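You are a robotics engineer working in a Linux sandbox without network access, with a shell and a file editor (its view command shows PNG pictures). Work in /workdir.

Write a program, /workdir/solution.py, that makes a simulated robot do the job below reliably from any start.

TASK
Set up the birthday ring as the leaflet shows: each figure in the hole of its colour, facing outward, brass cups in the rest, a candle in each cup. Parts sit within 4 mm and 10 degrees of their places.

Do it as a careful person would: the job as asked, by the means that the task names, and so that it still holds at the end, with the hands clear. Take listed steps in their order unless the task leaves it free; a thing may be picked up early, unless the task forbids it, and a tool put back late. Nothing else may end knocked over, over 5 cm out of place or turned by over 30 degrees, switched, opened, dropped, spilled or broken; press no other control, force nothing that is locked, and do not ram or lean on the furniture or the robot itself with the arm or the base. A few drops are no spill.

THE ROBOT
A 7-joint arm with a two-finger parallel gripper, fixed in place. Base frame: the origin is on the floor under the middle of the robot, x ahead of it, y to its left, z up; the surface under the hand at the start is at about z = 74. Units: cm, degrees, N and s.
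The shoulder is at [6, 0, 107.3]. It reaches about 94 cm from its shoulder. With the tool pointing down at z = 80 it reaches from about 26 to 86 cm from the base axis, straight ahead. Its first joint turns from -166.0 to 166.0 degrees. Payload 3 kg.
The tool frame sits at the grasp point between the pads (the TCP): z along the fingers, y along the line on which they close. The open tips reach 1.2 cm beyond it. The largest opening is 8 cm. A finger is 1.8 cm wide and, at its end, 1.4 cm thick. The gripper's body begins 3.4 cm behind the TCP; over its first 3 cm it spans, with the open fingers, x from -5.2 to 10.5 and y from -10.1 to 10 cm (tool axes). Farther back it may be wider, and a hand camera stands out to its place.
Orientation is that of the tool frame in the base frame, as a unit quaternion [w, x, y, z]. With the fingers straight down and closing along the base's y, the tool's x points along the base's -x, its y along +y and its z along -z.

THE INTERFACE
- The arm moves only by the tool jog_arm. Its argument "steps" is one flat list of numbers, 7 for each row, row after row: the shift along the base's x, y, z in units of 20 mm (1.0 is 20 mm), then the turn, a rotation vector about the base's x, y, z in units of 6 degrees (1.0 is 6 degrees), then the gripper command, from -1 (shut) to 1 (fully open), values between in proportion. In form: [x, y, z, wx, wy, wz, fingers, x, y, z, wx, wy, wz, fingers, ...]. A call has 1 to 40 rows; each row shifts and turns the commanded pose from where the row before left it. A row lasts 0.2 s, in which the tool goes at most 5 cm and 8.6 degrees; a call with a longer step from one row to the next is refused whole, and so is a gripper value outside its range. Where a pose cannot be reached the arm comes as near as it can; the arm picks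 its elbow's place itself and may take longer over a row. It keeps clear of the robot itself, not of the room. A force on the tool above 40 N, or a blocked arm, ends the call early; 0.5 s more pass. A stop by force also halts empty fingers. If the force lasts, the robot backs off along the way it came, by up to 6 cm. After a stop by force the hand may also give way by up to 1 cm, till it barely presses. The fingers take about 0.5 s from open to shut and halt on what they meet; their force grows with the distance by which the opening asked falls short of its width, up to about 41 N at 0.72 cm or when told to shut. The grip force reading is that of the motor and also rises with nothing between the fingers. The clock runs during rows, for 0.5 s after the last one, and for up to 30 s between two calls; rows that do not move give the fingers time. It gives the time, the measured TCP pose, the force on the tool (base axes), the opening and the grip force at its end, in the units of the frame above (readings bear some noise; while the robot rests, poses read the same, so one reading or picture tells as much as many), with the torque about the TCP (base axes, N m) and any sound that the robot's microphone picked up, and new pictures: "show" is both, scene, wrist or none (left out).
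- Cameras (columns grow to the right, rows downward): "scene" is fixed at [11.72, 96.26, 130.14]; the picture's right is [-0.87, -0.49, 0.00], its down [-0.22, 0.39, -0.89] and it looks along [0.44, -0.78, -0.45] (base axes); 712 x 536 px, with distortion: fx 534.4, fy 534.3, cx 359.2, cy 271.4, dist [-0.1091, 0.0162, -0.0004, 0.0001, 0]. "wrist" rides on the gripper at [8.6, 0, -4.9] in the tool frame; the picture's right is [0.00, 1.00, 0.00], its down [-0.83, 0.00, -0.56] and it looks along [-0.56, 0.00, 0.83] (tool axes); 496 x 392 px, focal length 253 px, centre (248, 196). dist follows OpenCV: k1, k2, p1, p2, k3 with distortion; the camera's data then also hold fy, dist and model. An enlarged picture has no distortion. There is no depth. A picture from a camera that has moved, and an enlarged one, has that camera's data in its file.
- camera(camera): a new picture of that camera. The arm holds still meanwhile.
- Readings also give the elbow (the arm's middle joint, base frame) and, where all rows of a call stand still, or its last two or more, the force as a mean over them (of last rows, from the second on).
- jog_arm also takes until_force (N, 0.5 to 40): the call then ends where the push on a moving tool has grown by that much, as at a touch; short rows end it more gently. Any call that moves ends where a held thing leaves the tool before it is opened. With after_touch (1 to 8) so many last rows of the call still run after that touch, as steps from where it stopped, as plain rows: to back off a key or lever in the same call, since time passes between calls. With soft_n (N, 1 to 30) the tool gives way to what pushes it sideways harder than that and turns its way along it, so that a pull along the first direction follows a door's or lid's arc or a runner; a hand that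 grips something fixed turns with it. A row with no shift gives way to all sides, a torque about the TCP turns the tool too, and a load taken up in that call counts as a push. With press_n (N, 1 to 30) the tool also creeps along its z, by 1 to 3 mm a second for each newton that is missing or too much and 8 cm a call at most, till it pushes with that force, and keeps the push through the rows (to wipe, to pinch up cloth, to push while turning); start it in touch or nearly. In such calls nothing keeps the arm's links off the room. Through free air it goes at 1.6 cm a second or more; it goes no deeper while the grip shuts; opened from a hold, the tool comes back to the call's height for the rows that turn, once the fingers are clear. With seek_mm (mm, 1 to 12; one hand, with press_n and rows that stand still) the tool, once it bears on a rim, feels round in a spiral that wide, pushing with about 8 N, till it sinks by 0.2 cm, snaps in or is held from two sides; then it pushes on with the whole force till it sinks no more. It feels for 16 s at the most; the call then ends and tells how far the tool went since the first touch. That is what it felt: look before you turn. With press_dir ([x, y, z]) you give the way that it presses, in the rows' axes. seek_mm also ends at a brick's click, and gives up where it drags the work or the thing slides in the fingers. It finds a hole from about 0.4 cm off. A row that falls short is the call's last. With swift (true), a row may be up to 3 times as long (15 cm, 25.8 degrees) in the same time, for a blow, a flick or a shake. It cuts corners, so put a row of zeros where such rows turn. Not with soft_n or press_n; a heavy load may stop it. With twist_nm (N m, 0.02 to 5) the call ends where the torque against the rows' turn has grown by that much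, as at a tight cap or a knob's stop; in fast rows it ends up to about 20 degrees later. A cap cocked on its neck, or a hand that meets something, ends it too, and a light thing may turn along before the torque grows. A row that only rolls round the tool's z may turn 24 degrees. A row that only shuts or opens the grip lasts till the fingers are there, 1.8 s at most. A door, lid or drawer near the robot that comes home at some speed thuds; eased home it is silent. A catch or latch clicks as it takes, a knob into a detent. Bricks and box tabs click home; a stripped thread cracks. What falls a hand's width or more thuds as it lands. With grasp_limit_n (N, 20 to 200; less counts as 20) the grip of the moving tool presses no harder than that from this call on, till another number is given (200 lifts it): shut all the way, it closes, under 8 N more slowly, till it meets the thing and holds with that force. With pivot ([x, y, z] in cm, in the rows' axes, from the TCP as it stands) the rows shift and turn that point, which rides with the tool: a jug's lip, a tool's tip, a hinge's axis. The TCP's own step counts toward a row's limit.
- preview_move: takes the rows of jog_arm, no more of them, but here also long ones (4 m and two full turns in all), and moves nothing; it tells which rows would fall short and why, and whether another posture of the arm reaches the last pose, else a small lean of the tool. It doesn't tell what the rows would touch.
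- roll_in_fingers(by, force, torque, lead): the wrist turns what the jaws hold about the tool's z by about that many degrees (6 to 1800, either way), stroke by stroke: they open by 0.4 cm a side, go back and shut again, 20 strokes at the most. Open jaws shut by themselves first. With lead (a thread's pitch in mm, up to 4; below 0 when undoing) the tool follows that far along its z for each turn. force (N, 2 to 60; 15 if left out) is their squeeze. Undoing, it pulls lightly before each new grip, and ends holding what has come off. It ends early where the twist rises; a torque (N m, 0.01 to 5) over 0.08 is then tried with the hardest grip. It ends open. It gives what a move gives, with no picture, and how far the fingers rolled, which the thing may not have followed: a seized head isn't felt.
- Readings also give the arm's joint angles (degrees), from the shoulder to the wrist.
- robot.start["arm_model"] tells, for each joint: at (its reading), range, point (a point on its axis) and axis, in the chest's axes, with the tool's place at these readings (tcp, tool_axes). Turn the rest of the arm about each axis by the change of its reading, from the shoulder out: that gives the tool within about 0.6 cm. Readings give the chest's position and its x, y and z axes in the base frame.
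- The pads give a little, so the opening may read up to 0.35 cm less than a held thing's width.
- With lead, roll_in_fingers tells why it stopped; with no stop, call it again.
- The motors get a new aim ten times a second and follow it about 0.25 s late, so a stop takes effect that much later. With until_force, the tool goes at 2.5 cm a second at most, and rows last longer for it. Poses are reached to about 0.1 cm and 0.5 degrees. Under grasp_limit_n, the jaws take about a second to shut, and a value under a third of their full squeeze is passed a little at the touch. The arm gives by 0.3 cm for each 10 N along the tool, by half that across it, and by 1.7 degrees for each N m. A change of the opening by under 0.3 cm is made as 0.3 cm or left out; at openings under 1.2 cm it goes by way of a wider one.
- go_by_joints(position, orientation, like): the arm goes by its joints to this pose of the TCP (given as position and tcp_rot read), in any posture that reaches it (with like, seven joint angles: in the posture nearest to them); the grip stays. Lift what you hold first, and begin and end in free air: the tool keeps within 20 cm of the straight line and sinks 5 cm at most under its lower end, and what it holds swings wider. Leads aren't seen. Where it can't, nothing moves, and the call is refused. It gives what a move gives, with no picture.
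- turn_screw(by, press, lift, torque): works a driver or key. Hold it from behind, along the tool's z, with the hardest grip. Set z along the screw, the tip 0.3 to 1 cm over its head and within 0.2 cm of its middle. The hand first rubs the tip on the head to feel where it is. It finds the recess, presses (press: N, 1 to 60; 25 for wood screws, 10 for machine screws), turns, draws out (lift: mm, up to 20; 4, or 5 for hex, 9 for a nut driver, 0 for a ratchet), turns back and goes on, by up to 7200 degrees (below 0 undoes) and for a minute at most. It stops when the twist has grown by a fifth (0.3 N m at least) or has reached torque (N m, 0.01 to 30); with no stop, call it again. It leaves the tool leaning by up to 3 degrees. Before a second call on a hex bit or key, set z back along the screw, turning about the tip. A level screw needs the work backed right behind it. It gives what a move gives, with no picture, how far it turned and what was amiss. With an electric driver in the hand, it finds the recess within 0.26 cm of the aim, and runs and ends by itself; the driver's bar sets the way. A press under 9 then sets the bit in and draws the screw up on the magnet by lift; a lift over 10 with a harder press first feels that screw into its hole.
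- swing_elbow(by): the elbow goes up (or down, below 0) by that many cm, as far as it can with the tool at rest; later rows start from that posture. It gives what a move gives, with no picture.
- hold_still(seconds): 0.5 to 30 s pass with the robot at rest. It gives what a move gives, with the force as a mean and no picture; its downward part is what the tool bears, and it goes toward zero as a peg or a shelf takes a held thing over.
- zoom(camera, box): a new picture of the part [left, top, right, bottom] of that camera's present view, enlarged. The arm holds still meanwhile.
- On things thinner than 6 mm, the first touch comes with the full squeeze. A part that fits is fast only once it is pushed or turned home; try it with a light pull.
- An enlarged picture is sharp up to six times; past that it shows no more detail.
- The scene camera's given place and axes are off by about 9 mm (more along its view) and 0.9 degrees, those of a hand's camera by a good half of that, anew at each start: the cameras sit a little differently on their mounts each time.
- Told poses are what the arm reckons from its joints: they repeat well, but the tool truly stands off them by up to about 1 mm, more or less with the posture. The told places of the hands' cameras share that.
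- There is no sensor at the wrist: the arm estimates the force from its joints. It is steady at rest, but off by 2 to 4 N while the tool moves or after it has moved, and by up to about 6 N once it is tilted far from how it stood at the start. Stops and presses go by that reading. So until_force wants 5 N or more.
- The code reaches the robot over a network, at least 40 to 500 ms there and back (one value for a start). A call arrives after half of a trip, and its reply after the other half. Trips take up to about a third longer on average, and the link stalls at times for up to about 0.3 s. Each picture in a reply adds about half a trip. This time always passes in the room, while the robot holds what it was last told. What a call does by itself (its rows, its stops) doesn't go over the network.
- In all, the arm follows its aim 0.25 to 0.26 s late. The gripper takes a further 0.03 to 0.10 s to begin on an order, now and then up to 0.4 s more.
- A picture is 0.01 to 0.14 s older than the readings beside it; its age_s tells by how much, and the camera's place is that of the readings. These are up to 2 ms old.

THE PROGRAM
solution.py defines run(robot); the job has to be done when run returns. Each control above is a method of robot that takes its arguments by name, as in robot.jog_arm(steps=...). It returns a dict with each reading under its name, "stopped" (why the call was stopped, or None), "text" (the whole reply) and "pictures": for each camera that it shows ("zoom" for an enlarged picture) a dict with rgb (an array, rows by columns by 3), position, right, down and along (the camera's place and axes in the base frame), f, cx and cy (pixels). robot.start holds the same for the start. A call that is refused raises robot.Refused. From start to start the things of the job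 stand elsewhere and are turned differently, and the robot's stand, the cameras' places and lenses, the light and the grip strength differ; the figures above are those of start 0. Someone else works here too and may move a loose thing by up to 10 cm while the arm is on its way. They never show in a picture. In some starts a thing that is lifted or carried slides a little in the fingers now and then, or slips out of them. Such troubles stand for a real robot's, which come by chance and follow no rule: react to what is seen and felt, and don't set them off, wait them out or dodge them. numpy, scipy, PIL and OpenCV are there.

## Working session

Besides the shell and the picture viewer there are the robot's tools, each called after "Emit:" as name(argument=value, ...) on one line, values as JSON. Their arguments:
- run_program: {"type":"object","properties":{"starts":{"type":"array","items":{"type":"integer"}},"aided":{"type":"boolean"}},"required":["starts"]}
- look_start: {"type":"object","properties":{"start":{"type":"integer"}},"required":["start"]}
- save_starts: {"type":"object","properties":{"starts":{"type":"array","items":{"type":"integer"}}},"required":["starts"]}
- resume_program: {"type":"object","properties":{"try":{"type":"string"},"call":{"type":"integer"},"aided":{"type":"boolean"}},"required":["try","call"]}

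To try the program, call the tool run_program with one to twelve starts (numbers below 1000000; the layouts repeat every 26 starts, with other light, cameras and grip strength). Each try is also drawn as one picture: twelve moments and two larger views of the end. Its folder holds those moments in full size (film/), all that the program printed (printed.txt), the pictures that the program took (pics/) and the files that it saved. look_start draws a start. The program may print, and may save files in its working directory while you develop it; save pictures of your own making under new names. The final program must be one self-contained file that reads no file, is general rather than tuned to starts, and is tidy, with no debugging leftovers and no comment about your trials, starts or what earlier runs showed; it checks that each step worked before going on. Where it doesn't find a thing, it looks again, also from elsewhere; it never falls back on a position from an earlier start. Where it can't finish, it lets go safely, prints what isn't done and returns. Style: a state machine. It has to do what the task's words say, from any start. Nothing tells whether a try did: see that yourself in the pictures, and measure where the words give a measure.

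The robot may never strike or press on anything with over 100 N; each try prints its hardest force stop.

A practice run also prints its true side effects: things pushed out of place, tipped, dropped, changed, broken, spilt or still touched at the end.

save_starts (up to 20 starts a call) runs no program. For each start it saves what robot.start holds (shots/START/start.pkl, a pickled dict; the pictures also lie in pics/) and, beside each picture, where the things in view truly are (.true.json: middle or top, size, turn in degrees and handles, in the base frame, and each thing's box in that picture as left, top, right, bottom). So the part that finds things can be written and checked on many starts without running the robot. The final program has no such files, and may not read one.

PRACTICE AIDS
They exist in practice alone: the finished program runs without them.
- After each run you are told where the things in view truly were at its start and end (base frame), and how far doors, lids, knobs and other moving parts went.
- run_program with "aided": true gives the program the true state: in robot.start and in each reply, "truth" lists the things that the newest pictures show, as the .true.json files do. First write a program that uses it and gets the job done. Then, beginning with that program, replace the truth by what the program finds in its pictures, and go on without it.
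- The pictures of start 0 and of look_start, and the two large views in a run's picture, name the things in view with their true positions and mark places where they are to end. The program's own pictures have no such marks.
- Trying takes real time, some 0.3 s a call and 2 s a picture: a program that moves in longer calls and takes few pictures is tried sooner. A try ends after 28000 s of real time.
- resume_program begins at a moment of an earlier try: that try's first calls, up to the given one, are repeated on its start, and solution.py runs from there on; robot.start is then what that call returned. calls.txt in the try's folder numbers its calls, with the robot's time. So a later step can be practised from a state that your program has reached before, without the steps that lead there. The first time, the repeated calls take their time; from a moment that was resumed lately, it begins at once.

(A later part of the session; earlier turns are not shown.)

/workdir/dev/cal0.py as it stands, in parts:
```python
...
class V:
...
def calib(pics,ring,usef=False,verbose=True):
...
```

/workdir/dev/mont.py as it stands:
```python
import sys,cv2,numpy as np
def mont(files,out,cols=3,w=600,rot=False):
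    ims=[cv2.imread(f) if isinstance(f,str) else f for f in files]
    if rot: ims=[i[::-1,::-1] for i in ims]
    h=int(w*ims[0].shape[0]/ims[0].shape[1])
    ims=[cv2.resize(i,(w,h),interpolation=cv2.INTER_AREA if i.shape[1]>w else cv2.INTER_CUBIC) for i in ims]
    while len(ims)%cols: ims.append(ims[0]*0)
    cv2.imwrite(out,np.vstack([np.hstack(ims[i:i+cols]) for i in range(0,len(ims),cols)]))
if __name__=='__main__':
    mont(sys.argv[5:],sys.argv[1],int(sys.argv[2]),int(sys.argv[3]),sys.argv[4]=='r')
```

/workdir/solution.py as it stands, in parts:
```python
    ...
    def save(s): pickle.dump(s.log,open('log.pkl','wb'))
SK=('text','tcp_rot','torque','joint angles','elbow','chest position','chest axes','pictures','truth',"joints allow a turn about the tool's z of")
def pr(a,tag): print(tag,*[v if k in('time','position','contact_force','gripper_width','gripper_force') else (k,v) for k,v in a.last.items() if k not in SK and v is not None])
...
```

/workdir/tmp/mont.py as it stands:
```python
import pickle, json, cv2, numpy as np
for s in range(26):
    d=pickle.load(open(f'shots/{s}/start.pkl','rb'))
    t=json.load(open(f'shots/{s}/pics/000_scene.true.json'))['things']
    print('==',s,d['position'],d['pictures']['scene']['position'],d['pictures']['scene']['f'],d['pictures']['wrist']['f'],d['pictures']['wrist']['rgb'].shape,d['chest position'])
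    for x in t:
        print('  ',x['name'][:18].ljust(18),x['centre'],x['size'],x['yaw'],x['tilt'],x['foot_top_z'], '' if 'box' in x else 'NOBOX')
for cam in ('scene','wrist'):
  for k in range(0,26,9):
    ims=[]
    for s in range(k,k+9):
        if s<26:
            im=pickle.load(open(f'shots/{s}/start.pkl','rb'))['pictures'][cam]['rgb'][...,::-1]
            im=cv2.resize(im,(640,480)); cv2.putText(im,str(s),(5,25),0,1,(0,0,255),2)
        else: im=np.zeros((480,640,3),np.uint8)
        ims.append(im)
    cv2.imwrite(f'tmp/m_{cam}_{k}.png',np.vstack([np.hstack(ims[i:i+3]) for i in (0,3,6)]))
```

```bash
cd /workdir; cat runs/007*/printed.txt | cut -c1-260; python3 dev/mont.py tmp/a.png 6 320 r runs/007*/pics/*zoom*.png
```

```text
gj 3.4 [42.69, 27.38, 91.46] [-1.9, -2.6, -0.9] 8.0 0.1
    [29.9, 0.0, 6.8, 145.0, 0.0, 35.2, 92.5] [42.7 27.4 91.5]
pre 4.6 [42.7, 27.4, 85.58] [-1.3, -0.9, 0.5] 4.0 0.1
zero 6.2 [42.7, 27.39, 85.58] [-1.2, -1.1, 0.2] ('mean force', [-1.12, -1.12, 0.22]) 4.0 0.1
down 8.1 [42.72, 27.41, 79.45] [-1.4, -1.8, -0.4] 4.0 0.0
shut 10.1 [42.71, 27.41, 79.46] [-1.3, -1.8, -0.4] ('mean force', [-1.36, -1.8, -0.36]) 1.18 20.9
lift 11.5 [42.66, 27.38, 89.45] [-0.3, -3.0, -1.5] 1.18 20.4
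     truth tree [42.6, 27.4, 87.9] -56.0 0 [65.1, 8.2, 75.0] -93.0
hover 16.1 [74.33, 4.46, 82.53] [-0.7, -0.8, -0.5] 1.18 20.5
     truth tree [74.2, 4.4, 81.0] -22.0 0 [65.1, 8.2, 75.0] -93.0
above 0.00 18.0 [74.18, 4.48, 82.2] [-1.0, -1.5, -1.3] 1.18 20.2
  in (seat 80.27) ('stopped', "stopped in row 9: the force on the tool changed by as much as was asked; the commanded pose now lies on the row's line, as far along as the tool got") 20.9 [74.36, 4.41, 80.05] [1.4, -0.9, 1.0] 1.18 20.1 ('stopped in row 9', "the
     truth tree [74.3, 4.4, 78.6] -22.0 0 [65.1, 8.2, 75.0] -93.0
above 0.08 23.4 [74.47, 4.41, 82.2] [0.5, -1.6, -0.2] 1.18 20.3
  in (seat 80.27) ('stopped', "stopped in row 6: the force on the tool changed by as much as was asked; the commanded pose now lies on the row's line, as far along as the tool got") 25.4 [74.36, 4.45, 81.29] [0.6, -2.2, 0.3] 1.18 20.5 ('stopped in row 6', "the
above -0.08 27.4 [74.26, 4.49, 82.27] [0.6, -1.6, -2.1] 1.18 20.4
  in (seat 80.27) ('stopped', "stopped in row 10: the force on the tool changed by as much as was asked; the commanded pose now lies on the row's line, as far along as the tool got") 30.5 [74.3, 4.47, 80.04] [0.3, -1.0, -1.6] 1.18 20.7 ('stopped in row 10', "t
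above 0.16 32.6 [74.43, 4.41, 82.19] [-0.7, -0.8, -1.5] 1.18 20.5
  in (seat 80.27) ('stopped', "stopped in row 6: the force on the tool changed by as much as was asked; the commanded pose now lies on the row's line, as far along as the tool got") 34.5 [74.41, 4.47, 81.37] [-0.7, -1.0, -0.7] 1.18 20.3 ('stopped in row 6', "t
     truth tree [74.3, 4.4, 79.9] -22.0 0 [65.0, 8.3, 75.0] -93.0
above -0.16 37.0 [74.16, 4.5, 82.18] [0.2, -1.4, -1.6] 1.18 20.7
  in (seat 80.27) ('stopped', "stopped in row 9: the force on the tool changed by as much as was asked; the commanded pose now lies on the row's line, as far along as the tool got") 39.9 [74.26, 4.49, 80.01] [-0.8, -1.1, 0.3] 1.18 20.2 ('stopped in row 9', "th
seekstart 42.1 [74.53, 4.56, 81.83] [-1.4, -1.4, -0.7] 1.18 20.4
seek ('stopped', 'stopped in row 3: it sank and bears again, or is held from two sides; the commanded pose is now the measured one') 48.2 [74.22, 4.37, 79.99] [-0.6, -0.9, 0.9] ('mean force', [-1.31, -1.33, 5.38]) 1.18 20.4 ('the tool went since the first touc
     truth tree [74.1, 4.4, 78.6] -22.0 0 [64.9, 8.3, 75.0] -93.0
open 49.9 [74.22, 4.37, 79.99] [-0.5, -1.1, 0.3] ('mean force', [-0.51, -1.16, 0.31]) 3.18 0.1
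     truth tree [74.1, 4.4, 78.5] -22.0 0 [64.9, 8.3, 75.0] -93.0
gj 55.7 [46.88, -3.3, 89.12] [-0.5, -2.6, -2.2] 3.18 0.1
    [-4.7, -3.5, 0.1, 154.4, 0.4, 29.0, -94.9] [46.9 -3.3 89.1]
pre 56.9 [46.93, -3.3, 83.12] [-1.0, -2.4, -1.5] 3.98 0.1
zero 58.5 [46.92, -3.29, 83.08] [-0.7, -2.2, -1.9] ('mean force', [-0.67, -2.23, -1.85]) 3.98 0.2
down 60.1 [46.9, -3.36, 77.09] [-1.3, -1.4, -0.2] 3.98 0.0
shut 62.0 [46.88, -3.35, 77.11] [-1.2, -1.4, -0.2] ('mean force', [-1.18, -1.36, -0.18]) 1.81 20.6
lift 63.4 [46.83, -3.2, 87.03] [0.2, -2.0, -1.6] 1.81 20.0
     truth cup [46.9, -3.2, 85.5] 37.0 0 [64.9, 8.3, 75.0] -93.0
hover 66.8 [57.04, 2.11, 80.0] [-1.3, -2.6, -0.9] 1.81 19.7
     truth cup [57.0, 2.1, 78.5] 37.0 0 [64.9, 8.3, 75.0] -93.0
above 0.00 68.6 [57.14, 2.11, 79.83] [-1.9, -2.5, -1.4] 1.81 20.5
  in (seat 77.86) ('stopped', "stopped in row 5: the force on the tool changed by as much as was asked; the commanded pose now lies on the row's line, as far along as the tool got") 70.4 [57.19, 2.15, 79.08] [-2.0, -2.0, 0.5] 1.81 20.5 ('stopped in row 5', "th
     truth cup [57.1, 2.1, 77.6] 37.0 0 [64.9, 8.3, 75.0] -93.0
above 0.08 72.9 [57.17, 2.18, 79.7] [-0.1, 0.0, -0.7] 1.81 20.4
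  in (seat 77.86) ('stopped', "stopped in row 5: the force on the tool changed by as much as was asked; the commanded pose now lies on the row's line, as far along as the tool got") 74.6 [57.16, 2.17, 79.06] [-1.9, -0.7, 0.1] 1.81 20.1 ('stopped in row 5', "th
above -0.08 76.7 [57.01, 2.18, 79.78] [-0.4, -2.2, -1.7] 1.81 19.9
  in (seat 77.86) ('stopped', "stopped in row 5: the force on the tool changed by as much as was asked; the commanded pose now lies on the row's line, as far along as the tool got") 78.5 [57.06, 2.17, 78.95] [-0.8, -1.5, -0.8] 1.81 20.1 ('stopped in row 5', "t
above 0.16 80.5 [57.26, 2.12, 79.86] [-0.4, -1.1, -1.8] 1.81 20.5
  in (seat 77.86) ('stopped', "stopped in row 4: the force on the tool changed by as much as was asked; the commanded pose now lies on the row's line, as far along as the tool got") 82.2 [57.28, 2.11, 79.19] [0.5, -0.7, -0.5] 1.81 19.6 ('stopped in row 4', "th
     truth cup [57.2, 2.1, 77.7] 37.0 0 [64.9, 8.3, 75.0] -93.0
above -0.16 84.7 [57.04, 2.14, 79.83] [-0.9, -1.8, -2.2] 1.81 20.2
  in (seat 77.86) ('stopped', "stopped in row 5: the force on the tool changed by as much as was asked; the commanded pose now lies on the row's line, as far along as the tool got") 86.6 [57.01, 2.09, 79.0] [-1.1, -1.6, -1.0] 1.81 20.1 ('stopped in row 5', "th
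seekstart 88.6 [57.45, 2.31, 79.37] [-0.1, -1.1, -1.6] 1.81 19.7
seek ('stopped', 'stopped in row 3: it sank and bears again, or is held from two sides; the commanded pose is now the measured one') 96.1 [57.02, 2.16, 77.51] [-0.1, -1.7, -1.2] ('mean force', [-0.28, -1.53, 4.93]) 1.81 20.2 ('the tool went since the first tou
     truth cup [57.0, 2.1, 76.2] 39.0 0 [64.9, 8.3, 75.0] -93.0
open 97.5 [57.03, 2.16, 77.51] [0.2, -2.0, -1.5] ('mean force', [0.18, -1.99, -1.4]) 3.22 0.1
     truth cup [57.0, 2.1, 76.2] 39.0 0 [64.9, 8.3, 75.0] -93.0
gj 101.0 [64.27, -9.31, 93.3] [0.4, -0.5, -0.8] 3.22 0.0
    [-10.4, 17.0, 1.3, 117.7, -0.2, 45.3, -98.8] [64.3 -9.3 93.3]
pre 102.2 [64.33, -9.34, 87.24] [-0.3, -1.5, -0.6] 4.01 0.0
zero 103.9 [64.32, -9.31, 87.28] [-0.3, -1.4, -0.3] ('mean force', [-0.34, -1.39, -0.34]) 4.01 0.0
down 105.5 [64.32, -9.3, 81.28] [-0.2, -0.9, -1.0] 4.01 0.1
shut 107.5 [64.3, -9.3, 81.29] [-0.2, -0.9, -1.2] ('mean force', [-0.21, -0.89, -1.2]) 1.1 17.1
lift 108.9 [64.32, -9.36, 91.28] [0.1, -1.4, -2.5] 1.1 20.2
     truth bees [64.3, -9.4, 89.0] -90.0 0 [64.9, 8.3, 75.0] -93.0
hover 112.3 [57.19, 2.14, 85.64] [-0.6, -1.7, -0.4] 1.1 20.0
     truth bees [57.1, 2.1, 83.3] -90.0 1 [64.9, 8.3, 75.0] -93.0
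above 0.00 114.2 [57.06, 2.2, 85.2] [0.0, -1.3, -0.5] 1.1 19.8
  in (seat 83.27) ('stopped', "stopped in row 9: the force on the tool changed by as much as was asked; the commanded pose now lies on the row's line, as far along as the tool got") 117.2 [57.15, 2.14, 83.12] [-1.2, -1.1, 1.7] 1.1 19.9 ('stopped in row 9', "th
     truth bees [57.1, 2.1, 80.8] -89.0 0 [64.9, 8.3, 75.0] -93.0
above 0.08 119.6 [57.22, 2.11, 85.26] [-0.8, -2.2, -0.8] 1.1 20.1
  in (seat 83.27) 122.4 [57.18, 2.17, 83.12] [-2.5, -2.6, 3.6] 1.1 19.9
above -0.08 124.5 [57.14, 2.07, 85.3] [0.1, -1.7, -0.8] 1.1 20.7
  in (seat 83.27) 127.2 [57.05, 2.19, 83.1] [-0.5, -2.4, 1.2] 1.1 20.6
above 0.16 129.3 [57.3, 2.2, 85.23] [-0.6, -1.8, -0.4] 1.1 20.3
  in (seat 83.27) ('stopped', "stopped in row 5: the force on the tool changed by as much as was asked; the commanded pose now lies on the row's line, as far along as the tool got") 131.1 [57.33, 2.08, 84.63] [0.0, -1.1, 0.7] 1.1 20.3 ('stopped in row 5', "the
     truth bees [57.3, 2.1, 82.3] -90.0 0 [64.9, 8.3, 75.0] -93.0
above -0.16 133.6 [57.04, 2.14, 85.28] [0.5, -1.4, -1.3] 1.1 20.4
  in (seat 83.27) 136.4 [56.97, 2.1, 83.12] [1.0, -0.1, 2.0] 1.1 20.2
seekstart 138.4 [57.36, 2.16, 84.95] [0.6, -2.5, -0.5] 1.1 20.3
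seek ('stopped', 'stopped in row 3: it sank and bears again, or is held from two sides; the commanded pose is now the measured one') 144.7 [57.08, 2.1, 83.06] [-0.1, -2.7, -1.8] ('mean force', [-0.86, -2.3, 4.86]) 1.1 20.7 ('the tool went since the first touch
     truth bees [57.0, 2.1, 80.8] -89.0 1 [64.9, 8.3, 75.0] -93.0
open 146.3 [57.09, 2.12, 83.06] [0.0, -2.7, -1.8] ('mean force', [-0.04, -2.69, -1.7]) 3.2 0.0
     truth bees [57.0, 2.2, 80.8] -89.0 0 [64.9, 8.3, 75.0] -93.0
```

View /workdir/tmp/a.png

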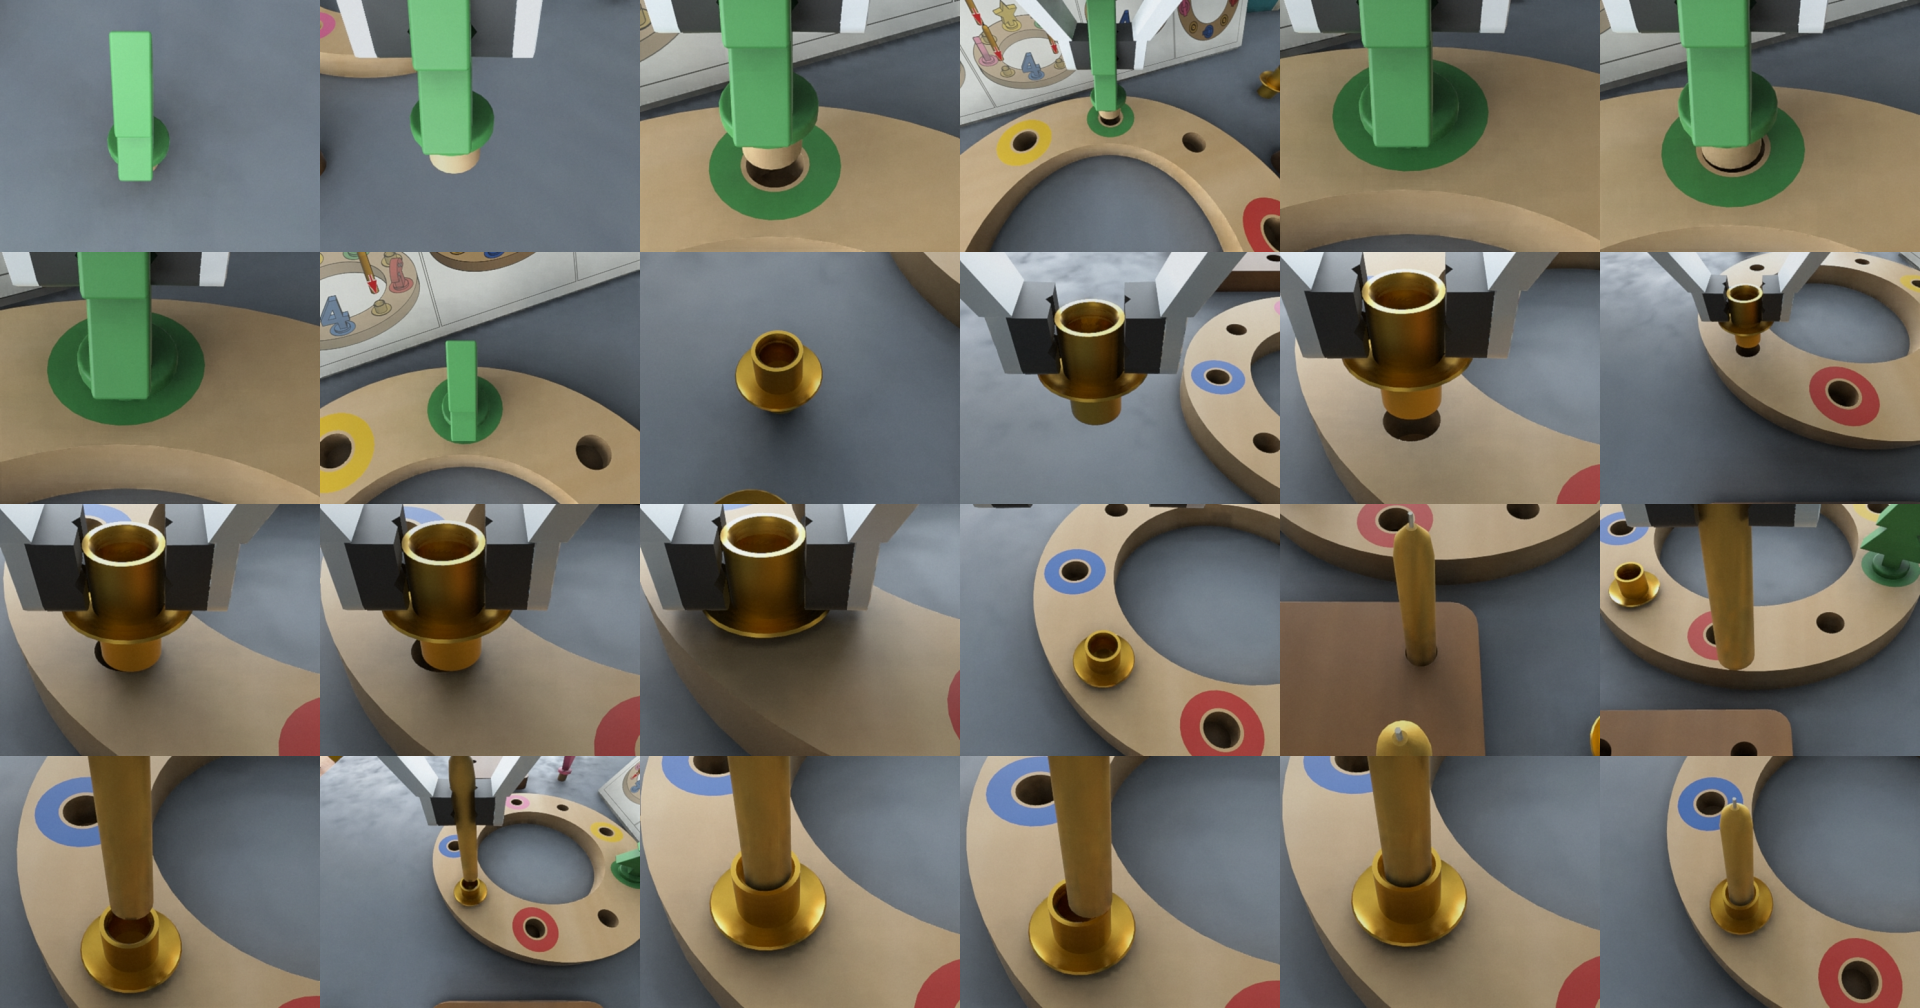

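```bash
cd /workdir; python3 - <<'E'
import pickle,numpy as np,json
A=[]
for s in range(26):
    d=pickle.load(open(f'shots/{s}/start.pkl','rb')); m=d['arm_model']; w=d['pictures']['wrist']
    R=np.array(m['tool_axes']).T; p=np.array(m['tcp'])+[0,0,107.3]
    A.append(np.r_[(w['position']-p)@R, w['along']@R, w['right']@R, p-d['position'],np.degrees(np.arctan2(R[0,1],R[1,1]))])
A=np.array(A); print(A.mean(0).round(4)); print(A.std(0).round(4))
for f in ('scene','wrist'):
  print([t for t in json.load(open(f'shots/24/pics/000_{f}.true.json'))['things'] if t['name']=='leaflet'])
seen={}
for r in ('004_start0','006_start1','007_start1'):
  for l in pickle.load(open(f'runs/{r}/log.pkl','rb')):
    for t in l['reply']['truth']:
        if not any(k in t['name'] for k in ('wooden','cup','bees','ring')): seen[r[-1],t['name']]=(t['centre'],t['size'],t['yaw'],t['tilt'],t['foot_top_z'])
for k,v in seen.items(): print(k,v)
E
df -h /workdir | tail -1; du -sh runs/007*
```

```text
[ 8.5938e+00  1.5600e-02 -4.9391e+00 -5.6230e-01  2.0000e-04  8.2690e-01
  1.0000e-04  1.0000e+00 -1.0000e-04 -3.1000e-03  6.9000e-03 -3.1000e-03
  3.1500e-02]
[0.0763 0.061  0.0243 0.0007 0.0007 0.0005 0.0009 0.     0.0008 0.0138
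 0.0138 0.0082 0.0643]
[{'name': 'leaflet', 'centre': [90.3, 22.0, 87.3], 'size': [42.0, 19.3, 26.5], 'yaw': -90.0, 'tilt': 0, 'foot_top_z': [74.0, 100.5], 'box': [160, 146, 357, 312]}]
[{'name': 'leaflet', 'centre': [90.3, 22.0, 87.3], 'size': [42.0, 19.3, 26.5], 'yaw': -90.0, 'tilt': 0, 'foot_top_z': [74.0, 100.5], 'box': [244, 261, 496, 392]}]
('0', 'leaflet') ([94.7, 14.6, 87.3], [42.0, 19.3, 26.5], -89.0, 0, [74.0, 100.5])
('0', 'figure block') ([60.5, 42.0, 75.0], [22.0, 13.0, 2.1], -90.0, 0, [74.0, 76.1])
('0', 'candle block') ([60.5, -13.0, 75.0], [22.5, 12.5, 2.1], -90.0, 0, [74.0, 76.1])
('1', 'candle block') ([60.5, -18.0, 75.0], [22.5, 12.5, 2.1], -90.0, 0, [74.0, 76.1])
('1', 'leaflet') ([89.6, 3.9, 87.3], [42.0, 19.3, 26.5], -89.0, 0, [74.0, 100.5])
('1', 'figure block') ([60.5, 37.0, 75.0], [22.0, 13.0, 2.1], -90.0, 0, [74.0, 76.1])
('1', 'wrapped present') ([94.5, -34.5, 77.5], [20.0, 14.0, 7.0], -101.0, 0, [74.0, 81.0])
/dev/vda        252G  1.6G   80G   2% /
25M	runs/007_start1
```

```bash
cd /workdir; python3 - <<'E'
import pickle,numpy as np,json
from scipy.spatial.transform import Rotation as Rot
np.set_printoptions(suppress=True,linewidth=200)
def fk(m,q):
    p=np.array(m['tcp']);R=np.array(m['tool_axes']).T
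    for i in range(6,-1,-1):
        r=Rot.from_rotvec(np.array(m['axis'][i])*np.radians(q[i]-m['at'][i])).as_matrix(); p=r@(p-m['point'][i])+m['point'][i]; R=r@R
    return p+[0,0,107.3],R
for r in ('004_start0','006_start1','007_start1'):
  A=[]; m=pickle.load(open(f'shots/{r[-1]}/start.pkl','rb'))['arm_model']
  for l in pickle.load(open(f'runs/{r}/log.pkl','rb')):
    if 'box' in l:
        w=l['reply']['pictures']['zoom']; d=l['pose']; q=d['tcp_rot']; R=Rot.from_quat(q[1:]+q[:1]).as_matrix(); p=np.array(d['position'])
        A.append(np.r_[(w['position']-p)@R, w['along']@R, (w['right']@R)[[0,2]], fk(m,d['joint angles'])[0]-p])
  A=np.array(A); print(A.mean(0).round(4)); print(A.std(0).round(4))
print(A[:6].round(3))
E
```

```text
[ 8.5296 -0.0744 -4.9405 -0.5626 -0.0011  0.8267  0.0015  0.0023  0.0231 -0.0179  0.0222]
[0.0165 0.0144 0.0197 0.0002 0.0004 0.0001 0.0007 0.0006 0.015  0.007  0.0142]
[ 8.6315  0.0078 -4.9562 -0.5623  0.0004  0.8269  0.0002 -0.0004  0.0083 -0.0006 -0.0033]
[0.053  0.0864 0.0405 0.0009 0.002  0.0006 0.0023 0.0014 0.0314 0.0299 0.0318]
[ 8.6193  0.05   -4.9438 -0.5627  0.      0.8267  0.0001  0.0001  0.0063 -0.0002  0.0043]
[0.0655 0.0753 0.0247 0.001  0.0011 0.0007 0.001  0.001  0.0279 0.0341 0.0239]
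[[ 8.648 -0.099 -4.94  -0.561  0.001  0.828  0.001 -0.001  0.043 -0.034 -0.014]
 [ 8.678 -0.059 -4.952 -0.563  0.001  0.827 -0.001 -0.001  0.012 -0.02   0.006]
 [ 8.755 -0.05  -4.923 -0.562 -0.     0.827 -0.001 -0.    -0.033 -0.011 -0.009]
 [ 8.752 -0.059 -4.933 -0.562 -0.     0.827 -0.    -0.    -0.033 -0.011 -0.009]
 [ 8.704 -0.018 -4.953 -0.562 -0.     0.827 -0.001 -0.    -0.003 -0.009 -0.003]
 [ 8.719 -0.068 -4.961 -0.562  0.     0.827  0.    -0.     0.006 -0.033  0.005]]
```

```bash
cd /workdir; python3 - <<'E'
import sys; sys.path.insert(0,'dev')
from cal0 import *
np.set_printoptions(suppress=True,linewidth=200)
Rc=Rot.from_matrix(np.array([[0,1,0],[-.8269,0,-.5623],[-.5623,0,.8269]]).T).as_matrix(); pc=np.array([8.6,0,-4.94])
L=pickle.load(open('runs/006_start1/log.pkl','rb')); pics=[]; last=None
for l in L:
    if 'box' in l:
        w=l['reply']['pictures']['zoom']; d=l['pose']; q=d['tcp_rot']; R=Rot.from_quat(q[1:]+q[:1]).as_matrix(); p=np.array(d['position'])
        v=V(w)
        if l['tag'] in('ring','tree','toadstool'): print(l['tag'],p.round(),round(np.degrees(np.arctan2(-R[0,1],R[1,1]))),(v.p0-p-R@pc).round(2),Rot.from_matrix(v.R0@(R@Rc).T).as_rotvec(degrees=True).round(2))
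        if l['tag']=='ring':
            A=R@Rc; pics.append(dict(w,position=p+R@pc,right=A[:,0],down=A[:,1],along=A[:,2]))
calib(pics,L[0]['reply']['truth'][0])
E
```

```text
ring [57.  8. 96.] 0 [-0.05 -0.03 -0.01] [ 0.05 -0.1   0.02]
ring [67.  8. 94.] 0 [-0.12  0.    0.01] [-0.    0.    0.03]
ring [64. 12. 95.] -70 [-0.14 -0.01  0.01] [ 0.05 -0.04  0.17]
ring [64.  4. 95.] 80 [-0.11 -0.01  0.03] [ 0.02  0.02 -0.16]
ring [ 65.   8. 100.] 150 [-0.08 -0.04  0.  ] [0.15 0.04 0.02]
ring [51.  3. 94.] 20 [-0.07 -0.02 -0.  ] [0.02 0.08 0.27]
tree [39. 34. 92.] -56 [-0.13  0.03 -0.01] [ 0.02 -0.04 -0.05]
tree [37. 23. 92.] 34 [-0.12  0.05 -0.01] [-0.03  0.06 -0.16]
tree [49. 32. 92.] -146 [-0.05 -0.04 -0.  ] [-0.   -0.07 -0.24]
toadstool [39. 50. 91.] -23 [-0.12 -0.07  0.03] [ 0.08 -0.05  0.22]
toadstool [43. 41. 91.] 67 [-0.13  0.04  0.02] [-0.01 -0.09 -0.12]
toadstool [48. 54. 91.] -113 [-0.14  0.01 -0.02] [ 0.05 -0.   -0.03]
[ 6.51330000e+01  8.24500000e+00  7.61290000e+01 -3.18200000e+00  1.00340000e+01  1.98100000e+00  8.59000000e-01  1.58275029e+09 -1.54117015e+10] [-0.823  0.045  0.363] [ 0.28 -0.02 -0.32] [] 0.2151915521229062
   [-0.039  0.015 -0.001 -0.   ] 560 0.063
   [ 0.004  0.01   0.006 -0.   ] 560 0.076
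   [-0.007 -0.009  0.    -0.002] 560 0.076
   [0.003 0.005 0.006 0.003] 560 0.082
   [-0.001 -0.005 -0.012  0.   ] 560 0.074
   [ 0.011 -0.054  0.034 -0.001] 559 0.137
```

```bash
cd /workdir; mkdir -p src; cat > src/00_head.py <<'E'
"""Sets up the birthday ring in the leaflet's order: five figures, four cups, four candles.

The hand camera is calibrated on the ring and the table is surveyed. A state machine then takes
one part at a time: it measures it, grips it, measures it again in the fingers, sets it into its
hole and checks it there. A part that cannot go straight in is first put down somewhere handier.
Lengths are in cm, angles in degrees; poses are 4 x 4 matrices in the base frame.
"""
import itertools

import cv2
import numpy as np
from scipy.ndimage import gaussian_filter1d
from scipy.optimize import least_squares
from scipy.spatial.transform import Rotation

X, Y, Z = np.eye(3)
inv = np.linalg.inv
norm = np.linalg.norm


class Trouble(Exception):
    """A step did not work out."""


# ---------------------------------------------------------------------------------- geometry

def turn(axis, angle):
    """The pose that turns about an axis through the origin."""
    pose = np.eye(4)
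    pose[:3, :3] = cv2.Rodrigues(np.asarray(axis, float) * np.radians(angle))[0]
    return pose


def shift(offset):
    """The pose that shifts by an offset."""
    pose = np.eye(4)
    pose[:3, 3] = offset
    return pose


def frame(axes, origin):
    """The pose with these three (nearly square) axes and this origin."""
    pose = shift(origin)
    pose[:3, :3] = Rotation.from_matrix(np.array(axes).T).as_matrix()
    return pose


def apply(pose, points):
    return np.asarray(points) @ pose[:3, :3].T + pose[:3, 3]


def nudged(pose, change):
    """The pose shifted by change[:3] and turned about its origin by change[3:], in base axes."""
    moved = turn(change[3:], 1) @ pose
    moved[:3, 3] = pose[:3, 3] + change[:3]
    return moved


def difference(pose, origin):
    """The change that nudges origin into pose."""
    spin = Rotation.from_matrix(pose[:3, :3] @ origin[:3, :3].T).as_rotvec(degrees=True)
    return np.r_[pose[:3, 3] - origin[:3, 3], spin]


def unit(vectors):
    return vectors / (norm(vectors, axis=-1, keepdims=True) + 1e-12)


def heading(vector):
    return np.degrees(np.arctan2(vector[..., 1], vector[..., 0]))


def direction(angle):
    angle = np.radians(angle)
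    return np.stack([np.cos(angle), np.sin(angle), 0 * angle], -1)


def wrapped(angle, period=360):
    return (angle + period / 2) % period - period / 2


def lean(pose):
    """How far the pose's z axis is from pointing straight up."""
    return np.degrees(np.arccos(np.clip(pose[..., 2, 2], -1, 1)))


def circle(count):
    return direction(np.arange(count) * 360 / count)


def grid(*axes):
    return np.stack(np.meshgrid(*axes, indexing="ij"), -1).reshape(-1, len(axes)).astype(float)


def span(low, high, step):
    return np.linspace(low, high, int(np.ceil(abs(high - low) / step)) + 1)


FINGERS_DOWN = turn(Y, 180)
CAMERA_IN_TOOL = frame([Y, [-0.8269, 0, -0.5623], [-0.5623, 0, 0.8269]], [8.6, 0, -4.94])
E
cat > src/40_kin.py <<'E'
# ---------------------------------------------------------------------------------- kinematics

class Kinematics:
    """The arm with its elbow up and its wrist bent one way, for many poses at once."""

    MOVING = [0, 1, 3, 4, 5, 6]

    def __init__(self, start):
        model = start["arm_model"]
        chest = frame(start["chest axes"], start["chest position"])
        self.rest = np.array(model["at"])
        self.points = apply(chest, model["point"])
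        self.axes = unit(np.array(model["axis"]) @ chest[:3, :3].T)
        self.tool = chest @ frame(model["tool_axes"], model["tcp"])
        self.shoulder = self.points[0]
        self.low, self.high = (np.array(model["range"]) + [4, -4]).T
        self.low[3], self.low[5] = 31, 8  # short of a straight elbow and a straight wrist

    def forward(self, joints):
        """Tool poses, and each joint's point and axis, for rows of joint angles."""
        angles = np.radians(joints - self.rest)[..., None, None]
        pose = np.tile(np.eye(4), (len(joints), 1, 1))
        step = pose.copy()
        points, axes = np.empty((2, len(joints), 7, 3))
        for i, (point, axis) in enumerate(zip(self.points, self.axes)):
            points[:, i] = pose[:, :3, :3] @ point + pose[:, :3, 3]
            axes[:, i] = pose[:, :3, :3] @ axis
            cross = np.cross(np.eye(3), axis)
            step[:, :3, :3] = (np.eye(3) + np.sin(angles[:, i]) * cross
                               + (1 - np.cos(angles[:, i])) * (cross @ cross))
            step[:, :3, 3] = point - step[:, :3, :3] @ point
            pose = pose @ step
        return pose @ self.tool, points, axes

    def solve(self, targets, near=None):
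        """Joint angles for tool poses and which of them are reached; near continues a posture."""
        targets = np.asarray(targets)
        low, high = self.low.copy(), self.high.copy()
        low[6], high[6] = -np.inf, np.inf
        if near is None:
            joints = np.tile([0.0, 30, 0, 100, 0, 60, 0], (len(targets), 1))
            joints[:, 0] = heading(targets[:, :3, 3] - 20 * targets[:, :3, 2] - self.shoulder)
            spin = np.arctan2(-targets[:, 1, 0] - targets[:, 0, 1], targets[:, 1, 1] - targets[:, 0, 0])
            joints[:, 6] = joints[:, 0] - np.degrees(spin)
        else:
            joints = np.array(np.broadcast_to(near, (len(targets), 7)))
        busy = np.arange(len(targets))
        for _ in range(25):
            poses, points, axes = self.forward(joints[busy])
            spin = Rotation.from_matrix(targets[busy, :3, :3] @ poses[:, :3, :3].swapaxes(1, 2))
            error = np.hstack([targets[busy, :3, 3] - poses[:, :3, 3], 20 * spin.as_rotvec()])
            slopes = np.dstack([np.cross(axes, poses[:, None, :3, 3] - points), 20 * axes])[:, self.MOVING]
            step = np.linalg.solve(slopes @ slopes.swapaxes(1, 2) + 0.3 * np.eye(6), slopes @ error[..., None])
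            step = np.degrees(step[..., 0])
            joints[np.ix_(busy, self.MOVING)] += step / np.maximum(1, abs(step).max(1, keepdims=True) / 25)
            joints = np.clip(joints, low, high)
            busy = busy[norm(error, axis=1) > 0.03]
            if not len(busy):
                break
        middle = (self.low[6] + self.high[6]) / 2
        if near is None:
            joints[:, 6] = middle + wrapped(joints[:, 6] - middle)
        reached = abs(joints[:, 6] - middle) < self.high[6] - middle - 4
        reached[busy] = False
        return joints, reached
E
cat > dev/wrap.py <<'E'


# ==== development wrapper ====
import pickle as _pk, time as _tm, builtins as _bi
_run = run
class _Proxy:
    def __init__(s, r):
        s._r = r; s.Refused = r.Refused; s.start = r.start; s._f = open('log.pkl', 'wb'); _pk.dump(('start', {}, r.start), s._f); s._n = 0
    def __getattr__(s, name):
        def call(**kw):
            try:
                out = getattr(s._r, name)(**kw)
            except s._r.Refused as e:
                _pk.dump((name, kw, str(e)), s._f); s._f.flush(); note('REFUSED', name, e); raise
            s._n += 1
            _pk.dump((name, kw, out), s._f); s._f.flush()
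            return out
        return call
_px = None
def note(*a):
    with np.printoptions(precision=2, suppress=True, linewidth=200), open('notes.txt', 'a') as f:
        _bi.print('[%d]' % (_px._n if _px else 0), *[round(float(x), 2) if isinstance(x, (float, np.floating)) else x for x in a], file=f)
def run(robot):
    global _px
    _px = _Proxy(robot); t = _tm.time()
    try:
        _run(_px)
    finally:
        note('real', _tm.time() - t, 'cpu', _tm.process_time())
E
cat > dev/survey0.py <<'E'
def aimed(target, distance, yaw, pitch):
    cam = turn(Z, yaw) @ turn(Y, pitch) @ FINGERS_DOWN @ CAMERA_IN_TOOL
    cam[:3, 3] = target - distance * cam[:3, 2]
    return cam @ inv(CAMERA_IN_TOOL)
def run(robot):
    k = Kinematics(robot.start)
    c = np.array(robot.start['truth'][0]['centre']) + Z
    az = heading(c - k.shoulder); foot = k.shoulder * [1, 1, 0] + 74 * Z
    def go(T, box):
        q, ok = k.solve([T])
        if not ok[0]: note('noik', T[:3, 3], q[0]); return
        try:
            r = robot.go_by_joints(position=T[:3, 3].tolist(), orientation=np.roll(Rotation.from_matrix(T[:3, :3]).as_quat(), 1).tolist(), like=q[0].tolist())
        except robot.Refused: return
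        note(r['time'], T[:3, 3], q[0].round(), (r['joint angles'] - q[0]).round(), r['stopped'])
        robot.zoom(camera='wrist', box=box)
    B = [64, 0, 432, 290]
    for yaw, pitch, d in ((0, 5, 34), (-85, 10, 32), (85, 10, 32), (165, 35, 32)):
        go(aimed(c + 3 * direction(az + yaw), d, az + yaw, pitch), [103, 55, 393, 284])
    for a in (45, 27, 9, -9, -27, -45):
        go(aimed(foot + 80 * direction(az + a), 44, az + a, 0), B)
    for a in (-48, -24, 0, 24, 48):
        go(aimed(foot + 54 * direction(az + a), 40, az + a, 10), B)
E
cat src/00_head.py src/40_kin.py dev/survey0.py dev/wrap.py > solution.py
```

```text
(no output)
```

Emit:
run_program(starts=[24,20,12,6], aided=true)

```text
start 24: the program ran to its end; ended at 35 s after 28 calls; force stops 0; side effects: none; picture: runs/008_start24/film.png
truly, at the start (base frame, cm): birthday ring middle [64.2, 13.4, 75.0], turned -88.0 degrees; wooden number middle [63.6, 60.3, 77.9], turned 130.0 degrees; wooden tree middle [48.1, 56.3, 75.0], turned -134.0 degrees; wooden toadstool middle [49.5, 38.3, 77.2], turned 81.0 degrees; wooden heart middle [50.4, 31.0, 77.3], turned -9.0 degrees; wooden star middle [72.0, 47.8, 77.5], turned -39.0 degrees; brass cup middle [69.5, -3.9, 75.6], turned 20.0 degrees; beeswax candle middle [61.3, -3.9, 79.0], turned -87.0 degrees; brass cup middle [45.2, -27.2, 75.6], turned 178.0 degrees; beeswax candle middle [61.6, -9.7, 79.0], turned -87.0 degrees; brass cup middle [76.6, -9.6, 75.6], turned -40.0 degrees; beeswax candle middle [61.9, -15.5, 79.0], turned -87.0 degrees; brass cup middle [48.5, -14.0, 75.4], turned -143.0 degrees; beeswax candle middle [62.1, -21.3, 79.0], turned -87.0 degrees; candle block middle [57.9, -12.8, 75.0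], turned -87.0 degrees; leaflet middle [90.3, 22.0, 87.3], turned -90.0 degrees
truly, at the end (base frame, cm): birthday ring middle [64.2, 13.4, 75.0], turned -88.0 degrees; wooden number middle [63.6, 60.3, 77.9], turned 130.0 degrees; wooden tree middle [48.1, 56.3, 75.0], turned -134.0 degrees; wooden toadstool middle [49.5, 38.3, 77.2], turned 81.0 degrees; wooden heart middle [50.4, 31.0, 77.3], turned -9.0 degrees; wooden star middle [72.0, 47.8, 77.5], turned -39.0 degrees; beeswax candle middle [61.3, -3.9, 79.0], turned -87.0 degrees; brass cup middle [45.2, -27.2, 75.6], turned 178.0 degrees; beeswax candle middle [61.6, -9.7, 79.0], turned -87.0 degrees; beeswax candle middle [61.9, -15.5, 79.0], turned -87.0 degrees; brass cup middle [48.5, -14.0, 75.4], turned -143.0 degrees; beeswax candle middle [62.1, -21.3, 79.0], turned -87.0 degrees; figure block middle [60.5, 42.0, 75.0], turned -90.0 degrees

start 20: the program ran to its end; ended at 34 s after 30 calls; force stops 0; side effects: none; picture: runs/008_start20/film.png
truly, at the start (base frame, cm): birthday ring middle [49.1, 61.7, 75.0], turned -48.0 degrees; wooden number middle [5.0, 84.0, 77.9], turned -37.0 degrees; wooden tree middle [30.0, 81.9, 77.9], turned -46.0 degrees; wooden toadstool middle [20.8, 56.7, 77.2], turned -54.0 degrees; wooden heart middle [41.8, 81.1, 77.3], turned 58.0 degrees; wooden star middle [9.7, 68.6, 75.0], turned -48.0 degrees; brass cup middle [53.7, 32.1, 75.6], turned 162.0 degrees; beeswax candle middle [59.1, 46.0, 79.0], turned -45.0 degrees; brass cup middle [46.4, 24.4, 75.6], turned 84.0 degrees; beeswax candle middle [63.2, 41.9, 79.0], turned -45.0 degrees; brass cup middle [37.0, 46.1, 75.6], turned -15.0 degrees; beeswax candle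 middle [67.3, 37.8, 79.0], turned -45.0 degrees; brass cup middle [74.2, 26.5, 75.6], turned -55.0 degrees; beeswax candle middle [71.4, 33.7, 79.0], turned -45.0 degrees; figure block middle [22.7, 73.2, 75.0], turned -45.0 degrees
truly, at the end (base frame, cm): birthday ring middle [49.1, 61.7, 75.0], turned -48.0 degrees; wooden number middle [5.0, 84.0, 77.9], turned -37.0 degrees; wooden tree middle [30.0, 81.9, 77.9], turned -46.0 degrees; wooden toadstool middle [20.8, 56.7, 77.2], turned -54.0 degrees; wooden heart middle [41.8, 81.1, 77.3], turned 58.0 degrees; wooden star middle [9.7, 68.6, 75.0], turned -48.0 degrees; brass cup middle [53.7, 32.1, 75.6], turned 162.0 degrees; beeswax candle middle [59.1, 46.0, 79.0], turned -45.0 degrees; brass cup middle [46.4, 24.4, 75.6], turned 84.0 degrees; beeswax candle middle [63.2, 41.9, 79.0], turned -45.0 degrees; brass cup middle [37.0, 46.1, 75.6], turned -15.0 degrees; beeswax candle middle [67.3, 37.8, 79.0], turned -45.0 degrees; brass cup middle [74.2, 26.5, 75.6], turned -55.0 degrees; beeswax candle middle [71.4, 33.7, 79.0], turned -45.0 degrees

start 12: the program ran to its end; ended at 46 s after 30 calls; force stops 0; side effects: none; picture: runs/008_start12/film.png
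truly, at the start (base frame, cm): birthday ring middle [66.7, 19.3, 75.0], turned -95.0 degrees; wooden number middle [71.0, 48.7, 74.9], turned -89.0 degrees; wooden tree middle [73.8, 58.1, 77.9], turned -142.0 degrees; wooden toadstool middle [74.0, 41.0, 77.2], turned -33.0 degrees; wooden heart middle [43.3, 25.8, 77.3], turned -174.0 degrees; wooden star middle [66.0, 62.2, 77.5], turned 68.0 degrees; brass cup middle [49.1, -12.6, 75.6], turned 174.0 degrees; beeswax candle middle [64.2, -1.5, 79.0], turned -90.0 degrees; brass cup middle [74.6, 1.7, 75.6], turned 158.0 degrees; beeswax candle middle [64.3, -7.3, 79.0], turned -90.0 degrees; brass cup middle [49.3, -5.1, 75.6], turned 97.0 degrees; beeswax candle middle [64.3, -13.1, 79.0], turned -90.0 degrees; brass cup middle [79.7, -5.7, 75.6], turned 26.0 degrees; beeswax candle middle [64.3, -18.9, 79.0], turned -90.0 degrees; figure block middle [58.7, 46.1, 75.0], turned -95.0 degrees
truly, at the end (base frame, cm): birthday ring middle [66.7, 19.3, 75.0], turned -95.0 degrees; wooden number middle [71.0, 48.7, 74.9], turned -89.0 degrees; wooden tree middle [73.8, 58.1, 77.9], turned -142.0 degrees; wooden toadstool middle [74.0, 41.0, 77.2], turned -33.0 degrees; wooden heart middle [43.3, 25.8, 77.3], turned -174.0 degrees; wooden star middle [66.0, 62.2, 77.5], turned 68.0 degrees; brass cup middle [49.1, -12.6, 75.6], turned 174.0 degrees; beeswax candle middle [64.2, -1.5, 79.0], turned -90.0 degrees; brass cup middle [74.6, 1.7, 75.6], turned 158.0 degrees; beeswax candle middle [64.3, -7.3, 79.0], turned -90.0 degrees; brass cup middle [49.3, -5.1, 75.6], turned 97.0 degrees; beeswax candle middle [64.3, -13.1, 79.0], turned -90.0 degrees; brass cup middle [79.7, -5.7, 75.6], turned 26.0 degrees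; beeswax candle middle [64.3, -18.9, 79.0], turned -90.0 degrees; figure block middle [58.7, 46.1, 75.0], turned -95.0 degrees

start 6: the program ran to its end; ended at 36 s after 30 calls; force stops 0; side effects: none; picture: runs/008_start6/film.png
truly, at the start (base frame, cm): birthday ring middle [71.5, 21.0, 75.0], turned 89.0 degrees; wooden number middle [44.7, 16.8, 77.9], turned -110.0 degrees; wooden tree middle [77.7, 41.5, 77.9], turned 40.0 degrees; wooden toadstool middle [41.1, 48.5, 77.2], turned 62.0 degrees; wooden heart middle [51.1, 21.6, 77.3], turned -32.0 degrees; wooden star middle [49.4, 55.3, 77.5], turned -129.0 degrees; brass cup middle [52.3, 13.1, 75.6], turned 20.0 degrees; beeswax candle middle [63.4, 1.3, 79.0], turned -94.0 degrees; brass cup middle [61.0, -21.7, 75.6], turned 0.0 degrees; beeswax candle middle [62.9, -4.5, 79.0], turned -94.0 degrees; brass cup middle [79.5, -1.9, 75.6], turned -87.0 degrees; beeswax candle middle [62.5, -10.3, 79.0], turned -94.0 degrees; brass cup middle [75.8, -14.7, 75.6], turned -85.0 degrees; beeswax candle middle [62.0, -16.1, 79.0], turned -94.0 degrees; candle block middle [58.9, -7.1, 75.0], turned -94.0 degrees
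truly, at the end (base frame, cm): birthday ring middle [71.5, 21.0, 75.0], turned 89.0 degrees; wooden number middle [44.7, 16.8, 77.9], turned -110.0 degrees; wooden tree middle [77.7, 41.5, 77.9], turned 40.0 degrees; wooden toadstool middle [41.1, 48.5, 77.2], turned 62.0 degrees; wooden heart middle [51.1, 21.6, 77.3], turned -32.0 degrees; wooden star middle [49.4, 55.3, 77.5], turned -129.0 degrees; brass cup middle [52.3, 13.1, 75.6], turned 20.0 degrees; beeswax candle middle [63.4, 1.3, 79.0], turned -94.0 degrees; brass cup middle [61.0, -21.7, 75.6], turned 0.0 degrees; beeswax candle middle [62.9, -4.5, 79.0], turned -94.0 degrees; brass cup middle [79.5, -1.9, 75.6], turned -87.0 degrees; beeswax candle middle [62.5, -10.3, 79.0], turned -94.0 degrees; brass cup middle [75.8, -14.7, 75.6], turned -85.0 degrees; beeswax candle middle [62.0, -16.1, 79.0], turned -94.0 degrees
```

```bash
cd /workdir; ls runs; cat runs/*start24/notes.txt | cut -c1-160; grep -h -e real -e REF -e noik runs/*/notes.txt; python3 dev/mont.py tmp/a.png 5 400 r runs/*start24/pics/*zoom*.png
```

```text
002_start1
004_start0
005_start1
006_start1
007_start1
008_start12
008_start20
008_start24
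008_start6
[1] 1.3 [ 58.88  12.17 100.  ] [ 13.   6.   0. 121.  -0.  58.  -0.] [-6.  0.  6. -0. -1.  0.  1.] None
[3] 4.5 [63.42 15.79 98.83] [ 13.  14.   0. 113.  12.  54.  78.] [-2. -0.  2.  0. -0. -0.  0.] None
[5] 9.5 [64.55 10.91 98.83] [ 13.  14.   0. 113. -12.  54. -78.] [-2. -0.  2.  0. -0.  0.  0.] None
[6] noik [56.56 13.67 99.02] [   9.38   -3.64    0.    145.53  -60.85    8.   -109.99]
[7] 12.7 [ 39.87  54.13 105.44] [58. 16.  0. 99.  0. 64. -0.] [-2. -0.  2.  0. -1. -0.  0.] None
[9] 14.7 [ 54.94  41.02 105.44] [40. 16.  0. 99.  0. 64. -0.] [ 0. -0.  0.  0. -0. -0.  0.] None
[11] 16.6 [ 65.22  23.89 105.44] [22. 16.  0. 99.  0. 64. -0.] [ 0.  0. -0. -0.  0.  0. -0.] None
[13] 19.2 [ 69.71   4.42 105.44] [ 4. 16.  0. 99.  0. 64. -0.] [ 0. -0.  0. -0.  0.  0. -0.] None
[15] 21.1 [ 67.95 -15.49 105.44] [-14.  16.   0.  99.   0.  64.  -0.] [ 1. -0. -1.  0.  0.  0. -0.] None
[17] 23.0 [ 60.14 -33.87 105.44] [-32.  16.   0.  99.   0.  64.  -0.] [ 1. -0. -1. -0.  1.  0. -0.] None
[19] 25.9 [ 43.01 -25.95 104.12] [-35.  -9.   0. 131.  -0.  67.  -0.] [ 4.  0. -4. -0. -0.  0.  0.] None
[21] 28.1 [ 50.37  -8.65 104.12] [-11.  -9.   0. 131.  -0.  67.  -0.] [-0.  0.  0. -0.  0. -0. -0.] None
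[23] 30.1 [ 50.05  10.14 104.12] [ 13.  -9.   0. 131.  -0.  67.  -0.] [-0.  0.  0. -0.  0.  0. -0.] None
[25] 32.2 [ 42.12  27.18 104.12] [ 37.  -9.   0. 131.  -0.  67.  -0.] [-1.  0.  2. -0.  0.  0.  0.] None
[27] 34.2 [ 27.94  39.52 104.12] [ 61.  -9.   0. 131.  -0.  67.  -0.] [-1.  0.  1.  0.  0.  0.  0.] None
[28] real 41.95 cpu 0.66
[30] real 50.36 cpu 0.76
[30] real 40.54 cpu 0.69
[6] noik [56.56 13.67 99.02] [   9.38   -3.64    0.    145.53  -60.85    8.   -109.99]
[28] real 41.95 cpu 0.66
[30] real 42.48 cpu 0.72
```

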